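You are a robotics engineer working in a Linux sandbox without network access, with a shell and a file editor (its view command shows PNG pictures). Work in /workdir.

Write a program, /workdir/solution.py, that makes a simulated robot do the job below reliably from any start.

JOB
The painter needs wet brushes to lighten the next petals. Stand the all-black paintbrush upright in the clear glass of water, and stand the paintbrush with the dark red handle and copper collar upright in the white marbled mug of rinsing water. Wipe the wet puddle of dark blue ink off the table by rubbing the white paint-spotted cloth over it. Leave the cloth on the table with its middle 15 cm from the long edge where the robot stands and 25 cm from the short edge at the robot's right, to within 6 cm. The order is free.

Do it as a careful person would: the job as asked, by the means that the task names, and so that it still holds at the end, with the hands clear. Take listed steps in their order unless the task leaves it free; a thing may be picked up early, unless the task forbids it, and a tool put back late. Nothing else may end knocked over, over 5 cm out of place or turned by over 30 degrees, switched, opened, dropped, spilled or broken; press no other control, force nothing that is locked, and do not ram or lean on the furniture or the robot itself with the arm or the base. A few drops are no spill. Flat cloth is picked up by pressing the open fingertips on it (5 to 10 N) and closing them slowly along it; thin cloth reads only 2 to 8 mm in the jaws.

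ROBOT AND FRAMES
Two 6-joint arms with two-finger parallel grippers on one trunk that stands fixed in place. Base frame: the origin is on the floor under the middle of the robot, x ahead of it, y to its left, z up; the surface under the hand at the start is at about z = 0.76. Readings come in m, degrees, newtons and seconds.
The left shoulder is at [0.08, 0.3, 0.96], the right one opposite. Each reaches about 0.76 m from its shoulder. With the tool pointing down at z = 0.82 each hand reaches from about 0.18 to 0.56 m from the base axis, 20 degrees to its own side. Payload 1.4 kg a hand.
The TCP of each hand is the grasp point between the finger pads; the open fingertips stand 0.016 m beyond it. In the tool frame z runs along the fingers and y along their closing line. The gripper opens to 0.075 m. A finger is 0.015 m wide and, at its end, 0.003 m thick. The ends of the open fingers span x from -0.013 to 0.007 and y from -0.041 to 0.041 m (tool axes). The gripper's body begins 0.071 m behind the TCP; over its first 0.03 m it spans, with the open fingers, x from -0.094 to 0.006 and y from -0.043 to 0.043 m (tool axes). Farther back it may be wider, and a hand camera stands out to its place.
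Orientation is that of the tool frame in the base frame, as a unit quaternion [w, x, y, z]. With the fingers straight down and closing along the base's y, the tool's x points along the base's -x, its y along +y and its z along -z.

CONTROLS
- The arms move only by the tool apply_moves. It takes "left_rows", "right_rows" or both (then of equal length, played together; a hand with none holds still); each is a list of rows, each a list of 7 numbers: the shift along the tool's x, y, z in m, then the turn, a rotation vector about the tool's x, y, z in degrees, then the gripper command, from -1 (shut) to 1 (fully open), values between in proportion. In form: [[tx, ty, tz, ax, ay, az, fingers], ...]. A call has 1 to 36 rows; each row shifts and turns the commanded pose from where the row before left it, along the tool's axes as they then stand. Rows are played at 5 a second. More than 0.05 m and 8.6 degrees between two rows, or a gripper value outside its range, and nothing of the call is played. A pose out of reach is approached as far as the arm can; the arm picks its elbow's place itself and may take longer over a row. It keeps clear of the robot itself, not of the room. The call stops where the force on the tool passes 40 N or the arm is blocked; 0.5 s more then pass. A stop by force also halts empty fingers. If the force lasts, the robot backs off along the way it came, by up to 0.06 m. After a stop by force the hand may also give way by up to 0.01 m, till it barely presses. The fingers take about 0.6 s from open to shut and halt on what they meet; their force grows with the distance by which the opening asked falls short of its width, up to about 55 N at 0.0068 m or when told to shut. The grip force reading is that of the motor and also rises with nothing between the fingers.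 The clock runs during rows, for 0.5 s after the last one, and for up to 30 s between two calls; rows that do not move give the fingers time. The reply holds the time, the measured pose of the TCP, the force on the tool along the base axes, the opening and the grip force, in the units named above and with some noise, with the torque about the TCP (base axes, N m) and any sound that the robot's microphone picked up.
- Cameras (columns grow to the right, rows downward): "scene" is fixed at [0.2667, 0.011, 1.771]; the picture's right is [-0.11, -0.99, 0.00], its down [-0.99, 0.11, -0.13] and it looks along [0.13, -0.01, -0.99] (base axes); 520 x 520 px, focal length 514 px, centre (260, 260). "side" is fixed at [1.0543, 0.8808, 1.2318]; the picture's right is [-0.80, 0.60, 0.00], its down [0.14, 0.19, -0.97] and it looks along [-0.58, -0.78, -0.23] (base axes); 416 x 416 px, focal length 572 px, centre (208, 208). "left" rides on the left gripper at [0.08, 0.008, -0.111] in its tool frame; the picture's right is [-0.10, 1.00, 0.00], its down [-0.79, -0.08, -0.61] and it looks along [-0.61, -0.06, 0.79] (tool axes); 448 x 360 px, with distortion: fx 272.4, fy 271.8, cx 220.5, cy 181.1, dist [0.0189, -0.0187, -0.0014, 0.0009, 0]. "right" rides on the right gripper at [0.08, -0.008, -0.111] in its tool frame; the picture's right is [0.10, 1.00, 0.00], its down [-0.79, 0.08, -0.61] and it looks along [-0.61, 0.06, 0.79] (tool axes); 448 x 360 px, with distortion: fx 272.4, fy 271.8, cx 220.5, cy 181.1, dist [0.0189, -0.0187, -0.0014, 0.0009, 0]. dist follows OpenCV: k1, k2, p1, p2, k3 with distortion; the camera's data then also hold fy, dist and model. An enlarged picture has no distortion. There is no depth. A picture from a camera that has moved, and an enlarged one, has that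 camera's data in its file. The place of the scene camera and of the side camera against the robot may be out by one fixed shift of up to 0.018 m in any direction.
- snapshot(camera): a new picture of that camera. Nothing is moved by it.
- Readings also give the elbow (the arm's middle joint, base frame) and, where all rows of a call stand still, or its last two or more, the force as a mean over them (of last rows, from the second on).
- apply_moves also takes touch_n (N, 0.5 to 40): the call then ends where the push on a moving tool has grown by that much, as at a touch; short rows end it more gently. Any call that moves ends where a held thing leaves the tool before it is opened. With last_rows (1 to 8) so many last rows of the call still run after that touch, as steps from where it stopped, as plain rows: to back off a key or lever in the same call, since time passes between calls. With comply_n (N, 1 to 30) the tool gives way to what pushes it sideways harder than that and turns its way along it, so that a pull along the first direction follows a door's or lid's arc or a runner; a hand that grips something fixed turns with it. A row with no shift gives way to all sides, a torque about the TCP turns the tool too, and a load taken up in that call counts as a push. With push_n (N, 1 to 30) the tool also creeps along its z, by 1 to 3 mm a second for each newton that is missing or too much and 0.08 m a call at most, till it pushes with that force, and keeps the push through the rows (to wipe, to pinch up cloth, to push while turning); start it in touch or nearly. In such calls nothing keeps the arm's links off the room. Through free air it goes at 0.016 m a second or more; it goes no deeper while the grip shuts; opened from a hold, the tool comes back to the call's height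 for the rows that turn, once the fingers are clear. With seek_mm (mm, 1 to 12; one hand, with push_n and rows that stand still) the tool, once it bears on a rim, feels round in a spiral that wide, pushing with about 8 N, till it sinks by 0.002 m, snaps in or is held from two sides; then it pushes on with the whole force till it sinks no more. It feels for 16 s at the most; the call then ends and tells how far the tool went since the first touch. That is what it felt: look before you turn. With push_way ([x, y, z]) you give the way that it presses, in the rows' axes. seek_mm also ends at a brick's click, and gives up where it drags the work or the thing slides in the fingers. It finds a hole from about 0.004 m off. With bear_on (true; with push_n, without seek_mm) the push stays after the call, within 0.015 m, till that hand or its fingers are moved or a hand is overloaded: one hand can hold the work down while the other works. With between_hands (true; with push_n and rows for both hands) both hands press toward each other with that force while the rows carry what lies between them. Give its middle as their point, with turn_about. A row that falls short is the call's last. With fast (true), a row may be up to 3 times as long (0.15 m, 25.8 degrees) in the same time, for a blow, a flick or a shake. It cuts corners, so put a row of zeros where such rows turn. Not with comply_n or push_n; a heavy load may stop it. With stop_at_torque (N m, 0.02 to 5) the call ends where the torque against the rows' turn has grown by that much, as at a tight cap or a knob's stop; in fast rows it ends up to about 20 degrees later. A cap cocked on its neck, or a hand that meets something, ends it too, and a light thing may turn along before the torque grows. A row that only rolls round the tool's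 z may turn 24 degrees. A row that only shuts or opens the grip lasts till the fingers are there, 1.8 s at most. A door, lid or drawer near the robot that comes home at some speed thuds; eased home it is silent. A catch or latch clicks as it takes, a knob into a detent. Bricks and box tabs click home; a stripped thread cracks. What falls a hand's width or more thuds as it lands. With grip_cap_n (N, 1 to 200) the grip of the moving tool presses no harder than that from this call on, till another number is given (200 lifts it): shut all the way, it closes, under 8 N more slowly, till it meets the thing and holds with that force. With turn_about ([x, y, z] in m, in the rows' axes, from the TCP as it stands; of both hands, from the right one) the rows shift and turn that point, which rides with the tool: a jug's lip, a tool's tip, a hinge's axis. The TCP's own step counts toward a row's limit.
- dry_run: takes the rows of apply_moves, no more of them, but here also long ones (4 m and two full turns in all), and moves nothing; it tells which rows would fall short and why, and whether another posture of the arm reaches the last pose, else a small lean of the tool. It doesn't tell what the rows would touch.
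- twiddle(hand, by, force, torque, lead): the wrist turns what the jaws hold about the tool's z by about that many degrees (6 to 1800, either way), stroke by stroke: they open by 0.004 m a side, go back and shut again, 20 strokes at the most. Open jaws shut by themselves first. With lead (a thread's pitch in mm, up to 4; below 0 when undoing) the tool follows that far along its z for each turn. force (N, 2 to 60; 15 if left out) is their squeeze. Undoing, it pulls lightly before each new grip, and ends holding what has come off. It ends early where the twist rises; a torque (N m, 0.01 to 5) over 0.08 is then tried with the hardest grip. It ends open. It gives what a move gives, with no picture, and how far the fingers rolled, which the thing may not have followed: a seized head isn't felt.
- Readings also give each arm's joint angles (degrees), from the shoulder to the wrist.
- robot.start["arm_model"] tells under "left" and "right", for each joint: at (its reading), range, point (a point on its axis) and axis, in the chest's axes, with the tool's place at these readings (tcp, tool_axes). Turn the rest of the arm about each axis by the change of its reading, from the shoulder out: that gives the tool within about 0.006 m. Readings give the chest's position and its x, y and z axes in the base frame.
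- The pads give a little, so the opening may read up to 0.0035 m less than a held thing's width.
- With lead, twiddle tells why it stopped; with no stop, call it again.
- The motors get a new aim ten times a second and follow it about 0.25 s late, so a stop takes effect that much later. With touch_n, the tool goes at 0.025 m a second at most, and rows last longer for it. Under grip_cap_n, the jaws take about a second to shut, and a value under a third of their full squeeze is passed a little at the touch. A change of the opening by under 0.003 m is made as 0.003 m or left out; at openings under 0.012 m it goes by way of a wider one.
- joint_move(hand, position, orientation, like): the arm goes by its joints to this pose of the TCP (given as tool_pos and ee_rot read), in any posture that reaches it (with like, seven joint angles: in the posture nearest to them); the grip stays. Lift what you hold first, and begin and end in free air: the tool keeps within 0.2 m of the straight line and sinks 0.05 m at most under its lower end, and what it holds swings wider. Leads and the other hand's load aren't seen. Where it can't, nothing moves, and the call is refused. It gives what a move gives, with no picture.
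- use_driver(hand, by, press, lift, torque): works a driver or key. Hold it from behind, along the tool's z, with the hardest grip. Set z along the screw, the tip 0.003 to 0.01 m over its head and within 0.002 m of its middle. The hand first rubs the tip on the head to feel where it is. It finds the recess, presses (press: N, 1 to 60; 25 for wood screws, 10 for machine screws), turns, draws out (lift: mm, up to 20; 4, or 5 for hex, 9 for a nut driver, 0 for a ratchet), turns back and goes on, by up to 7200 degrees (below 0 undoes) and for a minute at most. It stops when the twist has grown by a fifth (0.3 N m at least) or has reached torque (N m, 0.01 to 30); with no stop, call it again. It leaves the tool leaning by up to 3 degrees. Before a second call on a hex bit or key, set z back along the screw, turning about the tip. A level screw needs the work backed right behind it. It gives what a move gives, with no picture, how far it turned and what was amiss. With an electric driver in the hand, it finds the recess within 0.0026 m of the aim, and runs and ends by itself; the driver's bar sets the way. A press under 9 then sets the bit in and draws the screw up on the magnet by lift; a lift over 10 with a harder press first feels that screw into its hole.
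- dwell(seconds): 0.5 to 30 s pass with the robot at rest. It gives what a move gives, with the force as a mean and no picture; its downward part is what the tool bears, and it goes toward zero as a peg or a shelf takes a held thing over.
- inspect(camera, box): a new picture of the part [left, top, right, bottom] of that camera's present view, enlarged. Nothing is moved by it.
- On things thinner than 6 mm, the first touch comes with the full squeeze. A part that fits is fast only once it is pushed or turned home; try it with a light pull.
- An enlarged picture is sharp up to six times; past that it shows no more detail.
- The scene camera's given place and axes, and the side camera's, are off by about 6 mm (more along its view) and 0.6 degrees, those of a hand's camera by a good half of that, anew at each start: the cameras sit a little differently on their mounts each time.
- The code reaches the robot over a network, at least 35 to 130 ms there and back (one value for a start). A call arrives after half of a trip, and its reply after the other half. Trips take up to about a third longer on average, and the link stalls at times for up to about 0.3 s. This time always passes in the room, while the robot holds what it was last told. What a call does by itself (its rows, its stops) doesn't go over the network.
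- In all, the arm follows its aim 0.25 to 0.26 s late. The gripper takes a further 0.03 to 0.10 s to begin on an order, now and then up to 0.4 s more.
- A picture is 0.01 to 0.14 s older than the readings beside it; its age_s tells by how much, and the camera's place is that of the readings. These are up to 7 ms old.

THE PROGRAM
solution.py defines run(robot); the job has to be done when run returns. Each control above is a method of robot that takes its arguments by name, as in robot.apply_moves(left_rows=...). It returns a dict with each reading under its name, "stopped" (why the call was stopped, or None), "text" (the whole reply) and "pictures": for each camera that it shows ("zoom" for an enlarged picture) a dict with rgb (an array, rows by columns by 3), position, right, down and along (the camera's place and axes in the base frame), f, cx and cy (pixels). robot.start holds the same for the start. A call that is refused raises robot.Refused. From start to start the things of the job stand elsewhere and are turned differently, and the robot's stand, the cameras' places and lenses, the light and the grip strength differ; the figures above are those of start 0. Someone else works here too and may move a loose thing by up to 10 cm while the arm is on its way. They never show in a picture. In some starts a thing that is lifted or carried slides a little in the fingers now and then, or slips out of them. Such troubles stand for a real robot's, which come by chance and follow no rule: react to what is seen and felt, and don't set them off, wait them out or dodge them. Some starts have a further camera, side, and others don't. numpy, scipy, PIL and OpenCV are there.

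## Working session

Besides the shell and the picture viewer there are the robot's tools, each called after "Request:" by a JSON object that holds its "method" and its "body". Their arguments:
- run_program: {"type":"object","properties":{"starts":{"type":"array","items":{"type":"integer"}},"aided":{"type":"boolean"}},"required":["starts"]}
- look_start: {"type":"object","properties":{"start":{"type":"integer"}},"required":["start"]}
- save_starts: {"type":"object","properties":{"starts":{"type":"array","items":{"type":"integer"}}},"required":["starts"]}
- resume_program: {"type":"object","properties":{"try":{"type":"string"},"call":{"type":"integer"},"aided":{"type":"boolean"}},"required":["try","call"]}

Start 0 reads:
clock: 0.0
left_tool_pos: [0.399, 0.3009, 0.8853]
left_ee_rot: [0.004, 0.004, 1.0, 0.006]
left_ft_force: [-0.1, -0.6, 0.1]
left_ft_torque: [0.02, -0.01, -0.01]
left_grip_width: 0.075
left_finger_force: 0.1
left_joint angles: [0.2, 26.7, 0.0, 93.1, 59.7, 90.7, -0.2]
left_elbow: [0.199, 0.2999, 1.1962]
right_tool_pos: [0.3967, -0.2996, 0.8842]
right_ee_rot: [-0.001, -0.005, 1.0, -0.003]
right_ft_force: [0.1, 0.6, 0.7]
right_ft_torque: [0.0, -0.03, 0.04]
right_grip_width: 0.075
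right_finger_force: 0.1
right_joint angles: [0.2, 26.8, 0.0, 93.4, 59.9, 90.3, -0.3]
right_elbow: [0.1989, -0.2989, 1.1961]
chest position: [0.0, 0.0001, 0.9599]
chest axes: [[1.0, 0.0, 0.0], [0.0, 1.0, 0.0], [0.0, 0.0, 1.0]]
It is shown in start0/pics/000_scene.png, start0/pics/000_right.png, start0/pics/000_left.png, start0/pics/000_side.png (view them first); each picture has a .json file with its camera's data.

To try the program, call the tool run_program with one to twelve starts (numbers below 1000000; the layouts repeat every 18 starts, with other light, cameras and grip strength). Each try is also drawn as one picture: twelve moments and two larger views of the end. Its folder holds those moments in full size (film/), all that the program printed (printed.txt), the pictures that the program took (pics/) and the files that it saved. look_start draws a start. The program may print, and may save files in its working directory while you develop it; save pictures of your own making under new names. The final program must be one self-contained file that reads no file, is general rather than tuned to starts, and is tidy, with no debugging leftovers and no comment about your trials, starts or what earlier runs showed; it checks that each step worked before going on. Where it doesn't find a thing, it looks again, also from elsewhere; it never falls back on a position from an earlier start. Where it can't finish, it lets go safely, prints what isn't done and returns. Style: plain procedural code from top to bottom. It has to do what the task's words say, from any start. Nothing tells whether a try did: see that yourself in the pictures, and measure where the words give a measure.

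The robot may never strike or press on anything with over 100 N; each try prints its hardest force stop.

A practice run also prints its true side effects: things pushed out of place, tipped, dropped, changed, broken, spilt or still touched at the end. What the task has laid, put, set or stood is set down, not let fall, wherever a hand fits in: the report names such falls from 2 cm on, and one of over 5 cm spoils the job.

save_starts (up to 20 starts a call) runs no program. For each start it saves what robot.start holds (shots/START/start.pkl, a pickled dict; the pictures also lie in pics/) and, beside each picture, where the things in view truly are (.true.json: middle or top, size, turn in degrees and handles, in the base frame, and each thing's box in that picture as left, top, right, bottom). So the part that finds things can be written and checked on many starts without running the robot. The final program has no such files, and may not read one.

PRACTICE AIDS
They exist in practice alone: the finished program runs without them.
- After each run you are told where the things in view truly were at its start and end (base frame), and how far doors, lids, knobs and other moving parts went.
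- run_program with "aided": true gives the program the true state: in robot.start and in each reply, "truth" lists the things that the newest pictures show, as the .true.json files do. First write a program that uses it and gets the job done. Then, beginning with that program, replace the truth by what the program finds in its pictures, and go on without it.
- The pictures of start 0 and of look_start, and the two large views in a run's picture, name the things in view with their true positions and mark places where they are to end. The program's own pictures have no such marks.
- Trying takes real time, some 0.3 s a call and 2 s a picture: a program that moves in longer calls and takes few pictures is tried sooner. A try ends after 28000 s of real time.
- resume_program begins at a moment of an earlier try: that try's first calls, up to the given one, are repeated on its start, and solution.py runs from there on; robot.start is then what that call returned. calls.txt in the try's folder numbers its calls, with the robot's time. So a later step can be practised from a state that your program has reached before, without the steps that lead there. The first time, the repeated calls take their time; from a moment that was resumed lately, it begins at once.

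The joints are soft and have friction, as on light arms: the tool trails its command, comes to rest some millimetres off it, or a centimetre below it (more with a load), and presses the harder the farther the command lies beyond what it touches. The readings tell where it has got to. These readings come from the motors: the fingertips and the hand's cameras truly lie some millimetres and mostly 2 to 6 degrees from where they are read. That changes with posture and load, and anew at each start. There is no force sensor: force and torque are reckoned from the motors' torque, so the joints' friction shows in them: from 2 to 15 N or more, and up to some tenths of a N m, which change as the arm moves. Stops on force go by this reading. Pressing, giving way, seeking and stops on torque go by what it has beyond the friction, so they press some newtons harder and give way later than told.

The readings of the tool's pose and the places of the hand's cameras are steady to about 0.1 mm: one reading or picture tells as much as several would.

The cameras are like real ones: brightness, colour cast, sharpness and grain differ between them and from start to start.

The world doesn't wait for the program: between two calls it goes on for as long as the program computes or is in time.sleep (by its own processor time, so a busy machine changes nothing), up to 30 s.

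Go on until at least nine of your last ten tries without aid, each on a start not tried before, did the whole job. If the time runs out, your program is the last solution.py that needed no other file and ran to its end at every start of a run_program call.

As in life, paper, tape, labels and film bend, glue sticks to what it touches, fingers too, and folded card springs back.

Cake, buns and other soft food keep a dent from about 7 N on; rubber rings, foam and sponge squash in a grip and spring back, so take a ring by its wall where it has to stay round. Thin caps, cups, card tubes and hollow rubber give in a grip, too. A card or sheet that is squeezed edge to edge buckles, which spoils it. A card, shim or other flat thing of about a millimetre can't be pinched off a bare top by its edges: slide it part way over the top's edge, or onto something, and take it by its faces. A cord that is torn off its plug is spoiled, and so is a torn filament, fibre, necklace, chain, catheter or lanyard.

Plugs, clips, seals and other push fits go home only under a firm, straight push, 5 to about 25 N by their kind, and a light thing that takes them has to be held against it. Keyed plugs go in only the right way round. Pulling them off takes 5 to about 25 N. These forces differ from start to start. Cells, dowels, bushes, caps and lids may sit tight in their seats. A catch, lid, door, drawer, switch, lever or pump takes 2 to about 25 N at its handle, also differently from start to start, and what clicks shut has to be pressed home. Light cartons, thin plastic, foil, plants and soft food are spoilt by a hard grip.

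```bash
cd /workdir; ls -laR . | head -50; cat start0/pics/*.json; nproc; python3 -V; pip list 2>/dev/null | head -50
```

```text
.:
total 16
drwxr-xr-x  4 agent agent 4096 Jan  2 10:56 .
drwxr-xr-x 22 root  root  4096 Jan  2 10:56 ..
drwxr-xr-x  2 agent agent 4096 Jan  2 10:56 pics
drwxr-xr-x  3 agent agent 4096 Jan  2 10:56 start0

./pics:
total 8
drwxr-xr-x 2 agent agent 4096 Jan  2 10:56 .
drwxr-xr-x 4 agent agent 4096 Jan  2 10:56 ..

./start0:
total 12
drwxr-xr-x 3 agent agent 4096 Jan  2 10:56 .
drwxr-xr-x 4 agent agent 4096 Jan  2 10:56 ..
drwxr-xr-x 2 agent agent 4096 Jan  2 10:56 pics

./start0/pics:
total 1148
drwxr-xr-x 2 agent agent   4096 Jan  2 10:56 .
drwxr-xr-x 3 agent agent   4096 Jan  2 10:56 ..
-rw-r--r-- 1 agent agent    278 Jan  1  1970 000_left.json
-rw-r--r-- 1 agent agent 233569 Jan  1  1970 000_left.png
-rw-r--r-- 1 agent agent    278 Jan  1  1970 000_right.json
-rw-r--r-- 1 agent agent 173697 Jan  1  1970 000_right.png
-rw-r--r-- 1 agent agent    197 Jan  1  1970 000_scene.json
-rw-r--r-- 1 agent agent 462406 Jan  1  1970 000_scene.png
-rw-r--r-- 1 agent agent    197 Jan  1  1970 000_side.json
-rw-r--r-- 1 agent agent 271918 Jan  1  1970 000_side.png
{"position": [0.3166, 0.3095, 0.9951], "right": [0.1032, 0.9946, 0.0133], "down": [0.7809, -0.0893, 0.6183], "along": [0.6161, -0.0535, -0.7858], "f": 272.4, "cx": 220.5, "cy": 181.1, "fy": 271.8, "dist": [0.0189, -0.0187, -0.0014, 0.0009, 0], "model": "radial", "age_s": 0.021}{"position": [0.3153, -0.3082, 0.996], "right": [-0.1084, 0.9941, -0.0054], "down": [0.7864, 0.0891, 0.6112], "along": [0.6081, 0.0621, -0.7915], "f": 272.4, "cx": 220.5, "cy": 181.1, "fy": 271.8, "dist": [0.0189, -0.0187, -0.0014, 0.0009, 0], "model": "radial", "age_s": 0.029}{"position": [0.2667, 0.011, 1.771], "right": [-0.1061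, -0.9944, 0.0], "down": [-0.9863, 0.1053, -0.1268], "along": [0.1261, -0.0135, -0.9919], "f": 513.5, "cx": 260.0, "cy": 260.0, "age_s": 0.061}{"position": [1.0543, 0.8808, 1.2318], "right": [-0.8033, 0.5956, 0.0], "down": [0.1374, 0.1853, -0.973], "along": [-0.5795, -0.7816, -0.2307], "f": 571.5, "cx": 208.0, "cy": 208.0, "age_s": 0.096}2
Python 3.13.15
```

View /workdir/start0/pics/000_scene.png

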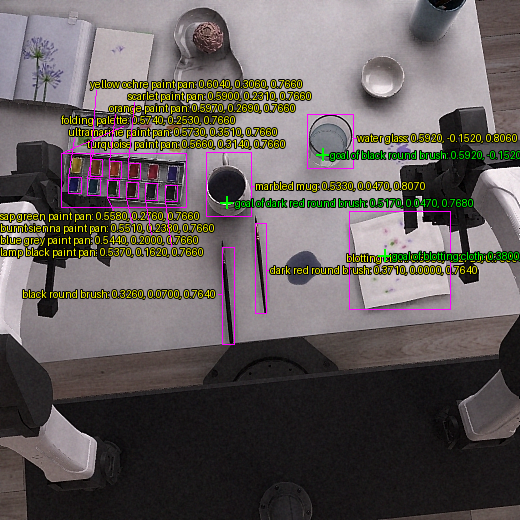

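View /workdir/start0/pics/000_right.png

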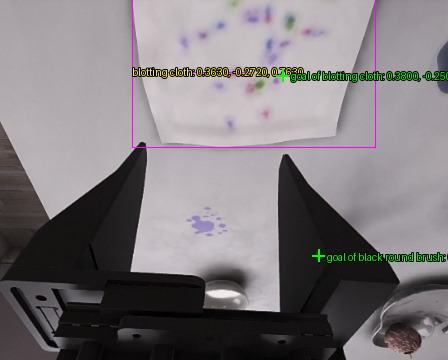

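View /workdir/start0/pics/000_left.png

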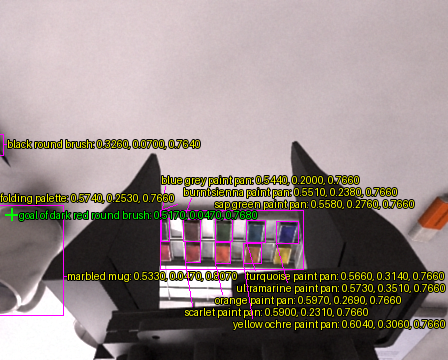

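View /workdir/start0/pics/000_side.png

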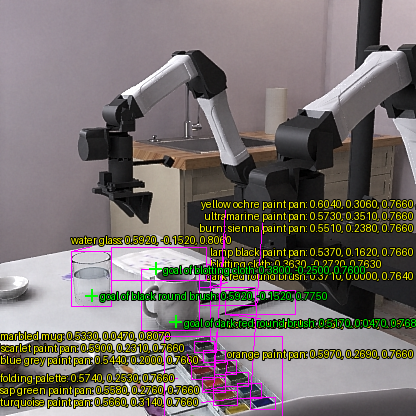

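Request:
{"method": "save_starts", "body": {"starts": [0,1,2,3,4,5,6,7,8,9,10,11,12,13,14,15,16,17]}}

```text
shots/0: start.pkl, pics/000_scene.true.json, pics/000_right.true.json, pics/000_left.true.json, pics/000_side.true.json
shots/1: start.pkl, pics/000_scene.true.json, pics/000_right.true.json, pics/000_left.true.json, pics/000_side.true.json
shots/2: start.pkl, pics/000_scene.true.json, pics/000_right.true.json, pics/000_left.true.json, pics/000_side.true.json
shots/3: start.pkl, pics/000_scene.true.json, pics/000_right.true.json, pics/000_left.true.json, pics/000_side.true.json
shots/4: start.pkl, pics/000_scene.true.json, pics/000_right.true.json, pics/000_left.true.json, pics/000_side.true.json
shots/5: start.pkl, pics/000_scene.true.json, pics/000_right.true.json, pics/000_left.true.json, pics/000_side.true.json
shots/6: start.pkl, pics/000_scene.true.json, pics/000_right.true.json, pics/000_left.true.json, pics/000_side.true.json
shots/7: start.pkl, pics/000_scene.true.json, pics/000_right.true.json, pics/000_left.true.json, pics/000_side.true.json
shots/8: start.pkl, pics/000_scene.true.json, pics/000_right.true.json, pics/000_left.true.json, pics/000_side.true.json
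shots/9: start.pkl, pics/000_scene.true.json, pics/000_right.true.json, pics/000_left.true.json, pics/000_side.true.json
shots/10: start.pkl, pics/000_scene.true.json, pics/000_right.true.json, pics/000_left.true.json, pics/000_side.true.json
shots/11: start.pkl, pics/000_scene.true.json, pics/000_right.true.json, pics/000_left.true.json, pics/000_side.true.json
shots/12: start.pkl, pics/000_scene.true.json, pics/000_right.true.json, pics/000_left.true.json, pics/000_side.true.json
shots/13: start.pkl, pics/000_scene.true.json, pics/000_right.true.json, pics/000_left.true.json, pics/000_side.true.json
shots/14: start.pkl, pics/000_scene.true.json, pics/000_right.true.json, pics/000_left.true.json, pics/000_side.true.json
shots/15: start.pkl, pics/000_scene.true.json, pics/000_right.true.json, pics/000_left.true.json, pics/000_side.true.json
shots/16: start.pkl, pics/000_scene.true.json, pics/000_right.true.json, pics/000_left.true.json, pics/000_side.true.json
shots/17: start.pkl, pics/000_scene.true.json, pics/000_right.true.json, pics/000_left.true.json, pics/000_side.true.json
```

```bash
cd /workdir; ls shots/0 shots/0/pics shots/1/pics; cat shots/0/pics/000_scene.true.json; python3 -c "
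import pickle
s=pickle.load(open('shots/0/start.pkl','rb'))
for k,v in s.items():
    if k=='pictures':
        for c,p in v.items(): print(c,{a:(b if a!='rgb' else b.shape) for a,b in p.items()})
    else: print(k,repr(v))
"; python3 -c "import cv2,numpy,scipy,PIL;print(cv2.__version__,numpy.__version__,scipy.__version__,PIL.__version__)"; python3 -c "import matplotlib"; python3 -c "import sklearn"; python3 -c "import torch"; free -g; which gcc g++
```

```text
shots/0:
pics
start.pkl

shots/0/pics:
000_left.json
000_left.png
000_left.true.json
000_right.json
000_right.png
000_right.true.json
000_scene.json
000_scene.png
000_scene.true.json
000_side.json
000_side.png
000_side.true.json

shots/1/pics:
000_left.json
000_left.png
000_left.true.json
000_right.json
000_right.png
000_right.true.json
000_scene.json
000_scene.png
000_scene.true.json
000_side.json
000_side.png
000_side.true.json
{"time_s": 0.0, "things": [{"name": "black round brush", "centre": [0.326, 0.07, 0.764], "size": [0.009, 0.009, 0.188], "yaw": -90.0, "tilt": 90, "foot_top_z": [0.76, 0.769], "box": [222, 247, 234, 344]}, {"name": "water glass", "centre": [0.592, -0.152, 0.806], "size": [0.08, 0.078, 0.092], "yaw": -117.0, "tilt": 0, "foot_top_z": [0.76, 0.852], "box": [307, 114, 353, 168]}, {"name": "dark red round brush", "centre": [0.371, 0.0, 0.764], "size": [0.008, 0.008, 0.177], "yaw": -90.0, "tilt": 89, "foot_top_z": [0.759, 0.768], "box": [255, 223, 266, 313]}, {"name": "marbled mug", "centre": [0.533, 0.047, 0.807], "size": [0.116, 0.084, 0.095], "yaw": -2.0, "tilt": 0, "foot_top_z": [0.76, 0.855], "box": [206, 152, 251, 216]}, {"name": "blotting cloth", "centre": [0.363, -0.272, 0.763], "corners": [[0.45, -0.349, 0.766], [0.438, -0.183, 0.763], [0.271, -0.193, 0.763], [0.284, -0.36, 0.763]], "top_z":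 0.766, "own_corners": [[0.271, -0.193, 0.763], [0.284, -0.36, 0.763], [0.45, -0.349, 0.766], [0.438, -0.183, 0.763]], "lies_open": 1.0, "box": [349, 211, 450, 309]}, {"name": "white table", "top": [0.725, 0.25, 0.76], "size": [1.46, 0.95], "yaw": -90.0}, {"name": "sap green paint pan", "centre": [0.558, 0.276, 0.766], "size": [0.019, 0.03, 0.009], "yaw": -101.0, "tilt": 0, "foot_top_z": [0.762, 0.77], "box": [107, 180, 119, 197]}, {"name": "burnt sienna paint pan", "centre": [0.551, 0.238, 0.766], "size": [0.019, 0.03, 0.009], "yaw": -101.0, "tilt": 0, "foot_top_z": [0.762, 0.77], "box": [126, 182, 138, 198]}, {"name": "turquoise paint pan", "centre": [0.566, 0.314, 0.766], "size": [0.019, 0.03, 0.009], "yaw": -101.0, "tilt": 0, "foot_top_z": [0.762, 0.77], "box": [87, 178, 100, 195]}, {"name": "blue grey paint pan", "centre": [0.544, 0.2, 0.766], "size": [0.019, 0.03, 0.009], "yaw": -101.0, "tilt": 0, "foot_top_z": [0.762, 0.77], "box": [145, 183, 157, 200]}, {"name": "ultramarine paint pan", "centre": [0.573, 0.351, 0.766], "size": [0.019, 0.03, 0.009], "yaw": -101.0, "tilt": 0, "foot_top_z": [0.762, 0.77], "box": [68, 177, 81, 193]}, {"name": "folding palette", "centre": [0.574, 0.253, 0.766], "size": [0.238, 0.088, 0.012], "yaw": -101.0, "tilt": 0, "foot_top_z": [0.76, 0.772], "box": [61, 153, 186, 207]}, {"name": "lamp black paint pan", "centre": [0.537, 0.162, 0.766], "size": [0.019, 0.03, 0.009], "yaw": -101.0, "tilt": 0, "foot_top_z": [0.762, 0.77], "box": [165, 185, 177, 201]}, {"name": "orange paint pan", "centre": [0.597, 0.269, 0.766], "size": [0.019, 0.03, 0.009], "yaw": -101.0, "tilt": 0, "foot_top_z": [0.762, 0.77], "box": [109, 161, 121, 178]}, {"name": "scarlet paint pan", "centre": [0.59, 0.231, 0.766], "size": [0.019, 0.03, 0.009], "yaw": -101.0, "tilt":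 0, "foot_top_z": [0.762, 0.77], "box": [128, 163, 140, 179]}, {"name": "yellow ochre paint pan", "centre": [0.604, 0.306, 0.766], "size": [0.019, 0.03, 0.009], "yaw": -101.0, "tilt": 0, "foot_top_z": [0.762, 0.77], "box": [90, 159, 102, 176]}]}stopped None
text 'clock: 0.0\nleft_tool_pos: [0.399, 0.3009, 0.8853]\nleft_ee_rot: [0.004, 0.004, 1.0, 0.006]\nleft_ft_force: [-0.1, -0.6, 0.1]\nleft_ft_torque: [0.02, -0.01, -0.01]\nleft_grip_width: 0.075\nleft_finger_force: 0.1\nleft_joint angles: [0.2, 26.7, 0.0, 93.1, 59.7, 90.7, -0.2]\nleft_elbow: [0.199, 0.2999, 1.1962]\nright_tool_pos: [0.3967, -0.2996, 0.8842]\nright_ee_rot: [-0.001, -0.005, 1.0, -0.003]\nright_ft_force: [0.1, 0.6, 0.7]\nright_ft_torque: [0.0, -0.03, 0.04]\nright_grip_width: 0.075\nright_finger_force: 0.1\nright_joint angles: [0.2, 26.8, 0.0, 93.4, 59.9, 90.3, -0.3]\nright_elbow: [0.1989, -0.2989, 1.1961]\nchest position: [0.0, 0.0001, 0.9599]\nchest axes: [[1.0, 0.0, 0.0], [0.0, 1.0, 0.0], [0.0, 0.0, 1.0]]'
clock 0.0
left_tool_pos [0.399, 0.3009, 0.8853]
left_ee_rot [0.004, 0.004, 1.0, 0.006]
left_ft_force [-0.1, -0.6, 0.1]
left_ft_torque [0.02, -0.01, -0.01]
left_grip_width 0.075
left_finger_force 0.1
left_joint angles [0.2, 26.7, 0.0, 93.1, 59.7, 90.7, -0.2]
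left_elbow [0.199, 0.2999, 1.1962]
right_tool_pos [0.3967, -0.2996, 0.8842]
right_ee_rot [-0.001, -0.005, 1.0, -0.003]
right_ft_force [0.1, 0.6, 0.7]
right_ft_torque [0.0, -0.03, 0.04]
right_grip_width 0.075
right_finger_force 0.1
right_joint angles [0.2, 26.8, 0.0, 93.4, 59.9, 90.3, -0.3]
right_elbow [0.1989, -0.2989, 1.1961]
chest position [0.0, 0.0001, 0.9599]
chest axes [[1.0, 0.0, 0.0], [0.0, 1.0, 0.0], [0.0, 0.0, 1.0]]
scene {'position': array([0.2667, 0.011 , 1.771 ]), 'right': array([-0.1061, -0.9944,  0.    ]), 'down': array([-0.9863,  0.1053, -0.1268]), 'along': array([ 0.1261, -0.0135, -0.9919]), 'f': 513.5, 'cx': 260.0, 'cy': 260.0, 'age_s': 0.061, 'rgb': (520, 520, 3)}
right {'position': array([ 0.3153, -0.3082,  0.996 ]), 'right': array([-0.1084,  0.9941, -0.0054]), 'down': array([0.7864, 0.0891, 0.6112]), 'along': array([ 0.6081,  0.0621, -0.7915]), 'f': 272.4, 'cx': 220.5, 'cy': 181.1, 'fy': 271.8, 'dist': array([ 0.0189, -0.0187, -0.0014,  0.0009,  0.    ]), 'model': 'radial', 'age_s': 0.029, 'rgb': (360, 448, 3)}
left {'position': array([0.3166, 0.3095, 0.9951]), 'right': array([0.1032, 0.9946, 0.0133]), 'down': array([ 0.7809, -0.0893,  0.6183]), 'along': array([ 0.6161, -0.0535, -0.7858]), 'f': 272.4, 'cx': 220.5, 'cy': 181.1, 'fy': 271.8, 'dist': array([ 0.0189, -0.0187, -0.0014,  0.0009,  0.    ]), 'model': 'radial', 'age_s': 0.021, 'rgb': (360, 448, 3)}
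side {'position': array([1.0543, 0.8808, 1.2318]), 'right': array([-0.8033,  0.5956,  0.    ]), 'down': array([ 0.1374,  0.1853, -0.973 ]), 'along': array([-0.5795, -0.7816, -0.2307]), 'f': 571.5, 'cx': 208.0, 'cy': 208.0, 'age_s': 0.096, 'rgb': (416, 416, 3)}
arm_model {'left': {'at': [0.19, 26.71, 0.0, 93.14, 59.65, 90.7, -0.21], 'range': [[-148.0, 173.0], [-88.0, 118.0], [0.0, 0.0], [2.0, 175.0], [-88.0, 88.0], [2.0, 178.0], [-118.0, 118.0]], 'point': [[0.06, 0.3, -0.0409], [0.08, 0.2999, 0.0], [0.08, 0.2999, 0.0], [0.1987, 0.2995, 0.2358], [0.441, 0.2987, 0.1659], [0.4812, 0.2986, 0.0922], [0.442, 0.2992, 0.0566]], 'axis': [[0.0, 0.0, -1.0], [0.0034, 1.0, 0.0], [0.0, 0.0, 0.0], [0.0034, 1.0, 0.0], [0.0034, 1.0, 0.0], [1.0, -0.0034, 0.0085], [-0.0086, -0.0122, 0.9999]], 'slides': [False, False, False, False, False, False, False], 'tcp': [0.3991, 0.3011, -0.0748], 'tool_axes': [[-0.9999, 0.007, -0.0085], [0.0069, 0.9999, 0.0123], [0.0086, 0.0122, -0.9999]]}, 'right': {'at': [0.25, 26.79, 0.0, 93.37, 59.89, 90.3, -0.34], 'range': [[-148.0, 173.0], [-88.0, 118.0], [0.0, 0.0], [2.0, 175.0], [-88.0, 88.0], [2.0, 178.0], [-118.0, 118.0]], 'point': [[0.06, -0.3, -0.0409], [0.08, -0.2999, 0.0], [0.08, -0.2999, 0.0], [0.199, -0.2994, 0.2357], [0.441, -0.2983, 0.1644], [0.4804, -0.2982, 0.0904], [0.4409, -0.2986, 0.0551]], 'axis': [[0.0, 0.0, 1.0], [-0.0043, 1.0, 0.0], [0.0, 0.0, 0.0], [-0.0043, 1.0, 0.0], [-0.0043, 1.0, 0.0], [-1.0, -0.0043, 0.0011], [-0.0011, -0.0053, -1.0]], 'slides': [False, False, False, False, False, False, False], 'tcp': [0.3967, -0.2997, -0.0758], 'tool_axes': [[-0.9999, -0.0102, 0.0011], [-0.0102, 0.9999, -0.0053], [-0.0011, -0.0053, -1.0]]}}
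4.12.0 2.3.5 1.16.1 12.3.0
               total        used        free      shared  buff/cache   available
Mem:               3           0           3           0           0           3
Swap:              0           0           0Traceback (most recent call last):
  File "<string>", line 1, in <module>
    import matplotlib
ModuleNotFoundError: No module named 'matplotlib'
Traceback (most recent call last):
  File "<string>", line 1, in <module>
    import sklearn
ModuleNotFoundError: No module named 'sklearn'
Traceback (most recent call last):
  File "<string>", line 1, in <module>
    import torch
ModuleNotFoundError: No module named 'torch'
which: no gcc in (/usr/local/sbin:/usr/local/bin:/usr/sbin:/usr/bin:/sbin:/bin)
which: no g++ in (/usr/local/sbin:/usr/local/bin:/usr/sbin:/usr/bin:/sbin:/bin)
```

```bash
cd /workdir; mkdir -p tmp; cat > tools_montage.py <<'E'
import pickle,numpy as np,cv2
for k in range(3):
    ims=[]
    for i in range(6*k,6*k+6):
        s=pickle.load(open(f'shots/{i}/start.pkl','rb'))
        im=s['pictures']['scene']['rgb'].copy()
        cv2.putText(im,str(i),(5,510),0,1,(255,255,0),2)
        ims.append(im)
    m=np.vstack([np.hstack(ims[:3]),np.hstack(ims[3:])])
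    cv2.imwrite(f'tmp/m{k}.png',m[...,::-1])
E
python3 tools_montage.py
```

```text
(no output)
```

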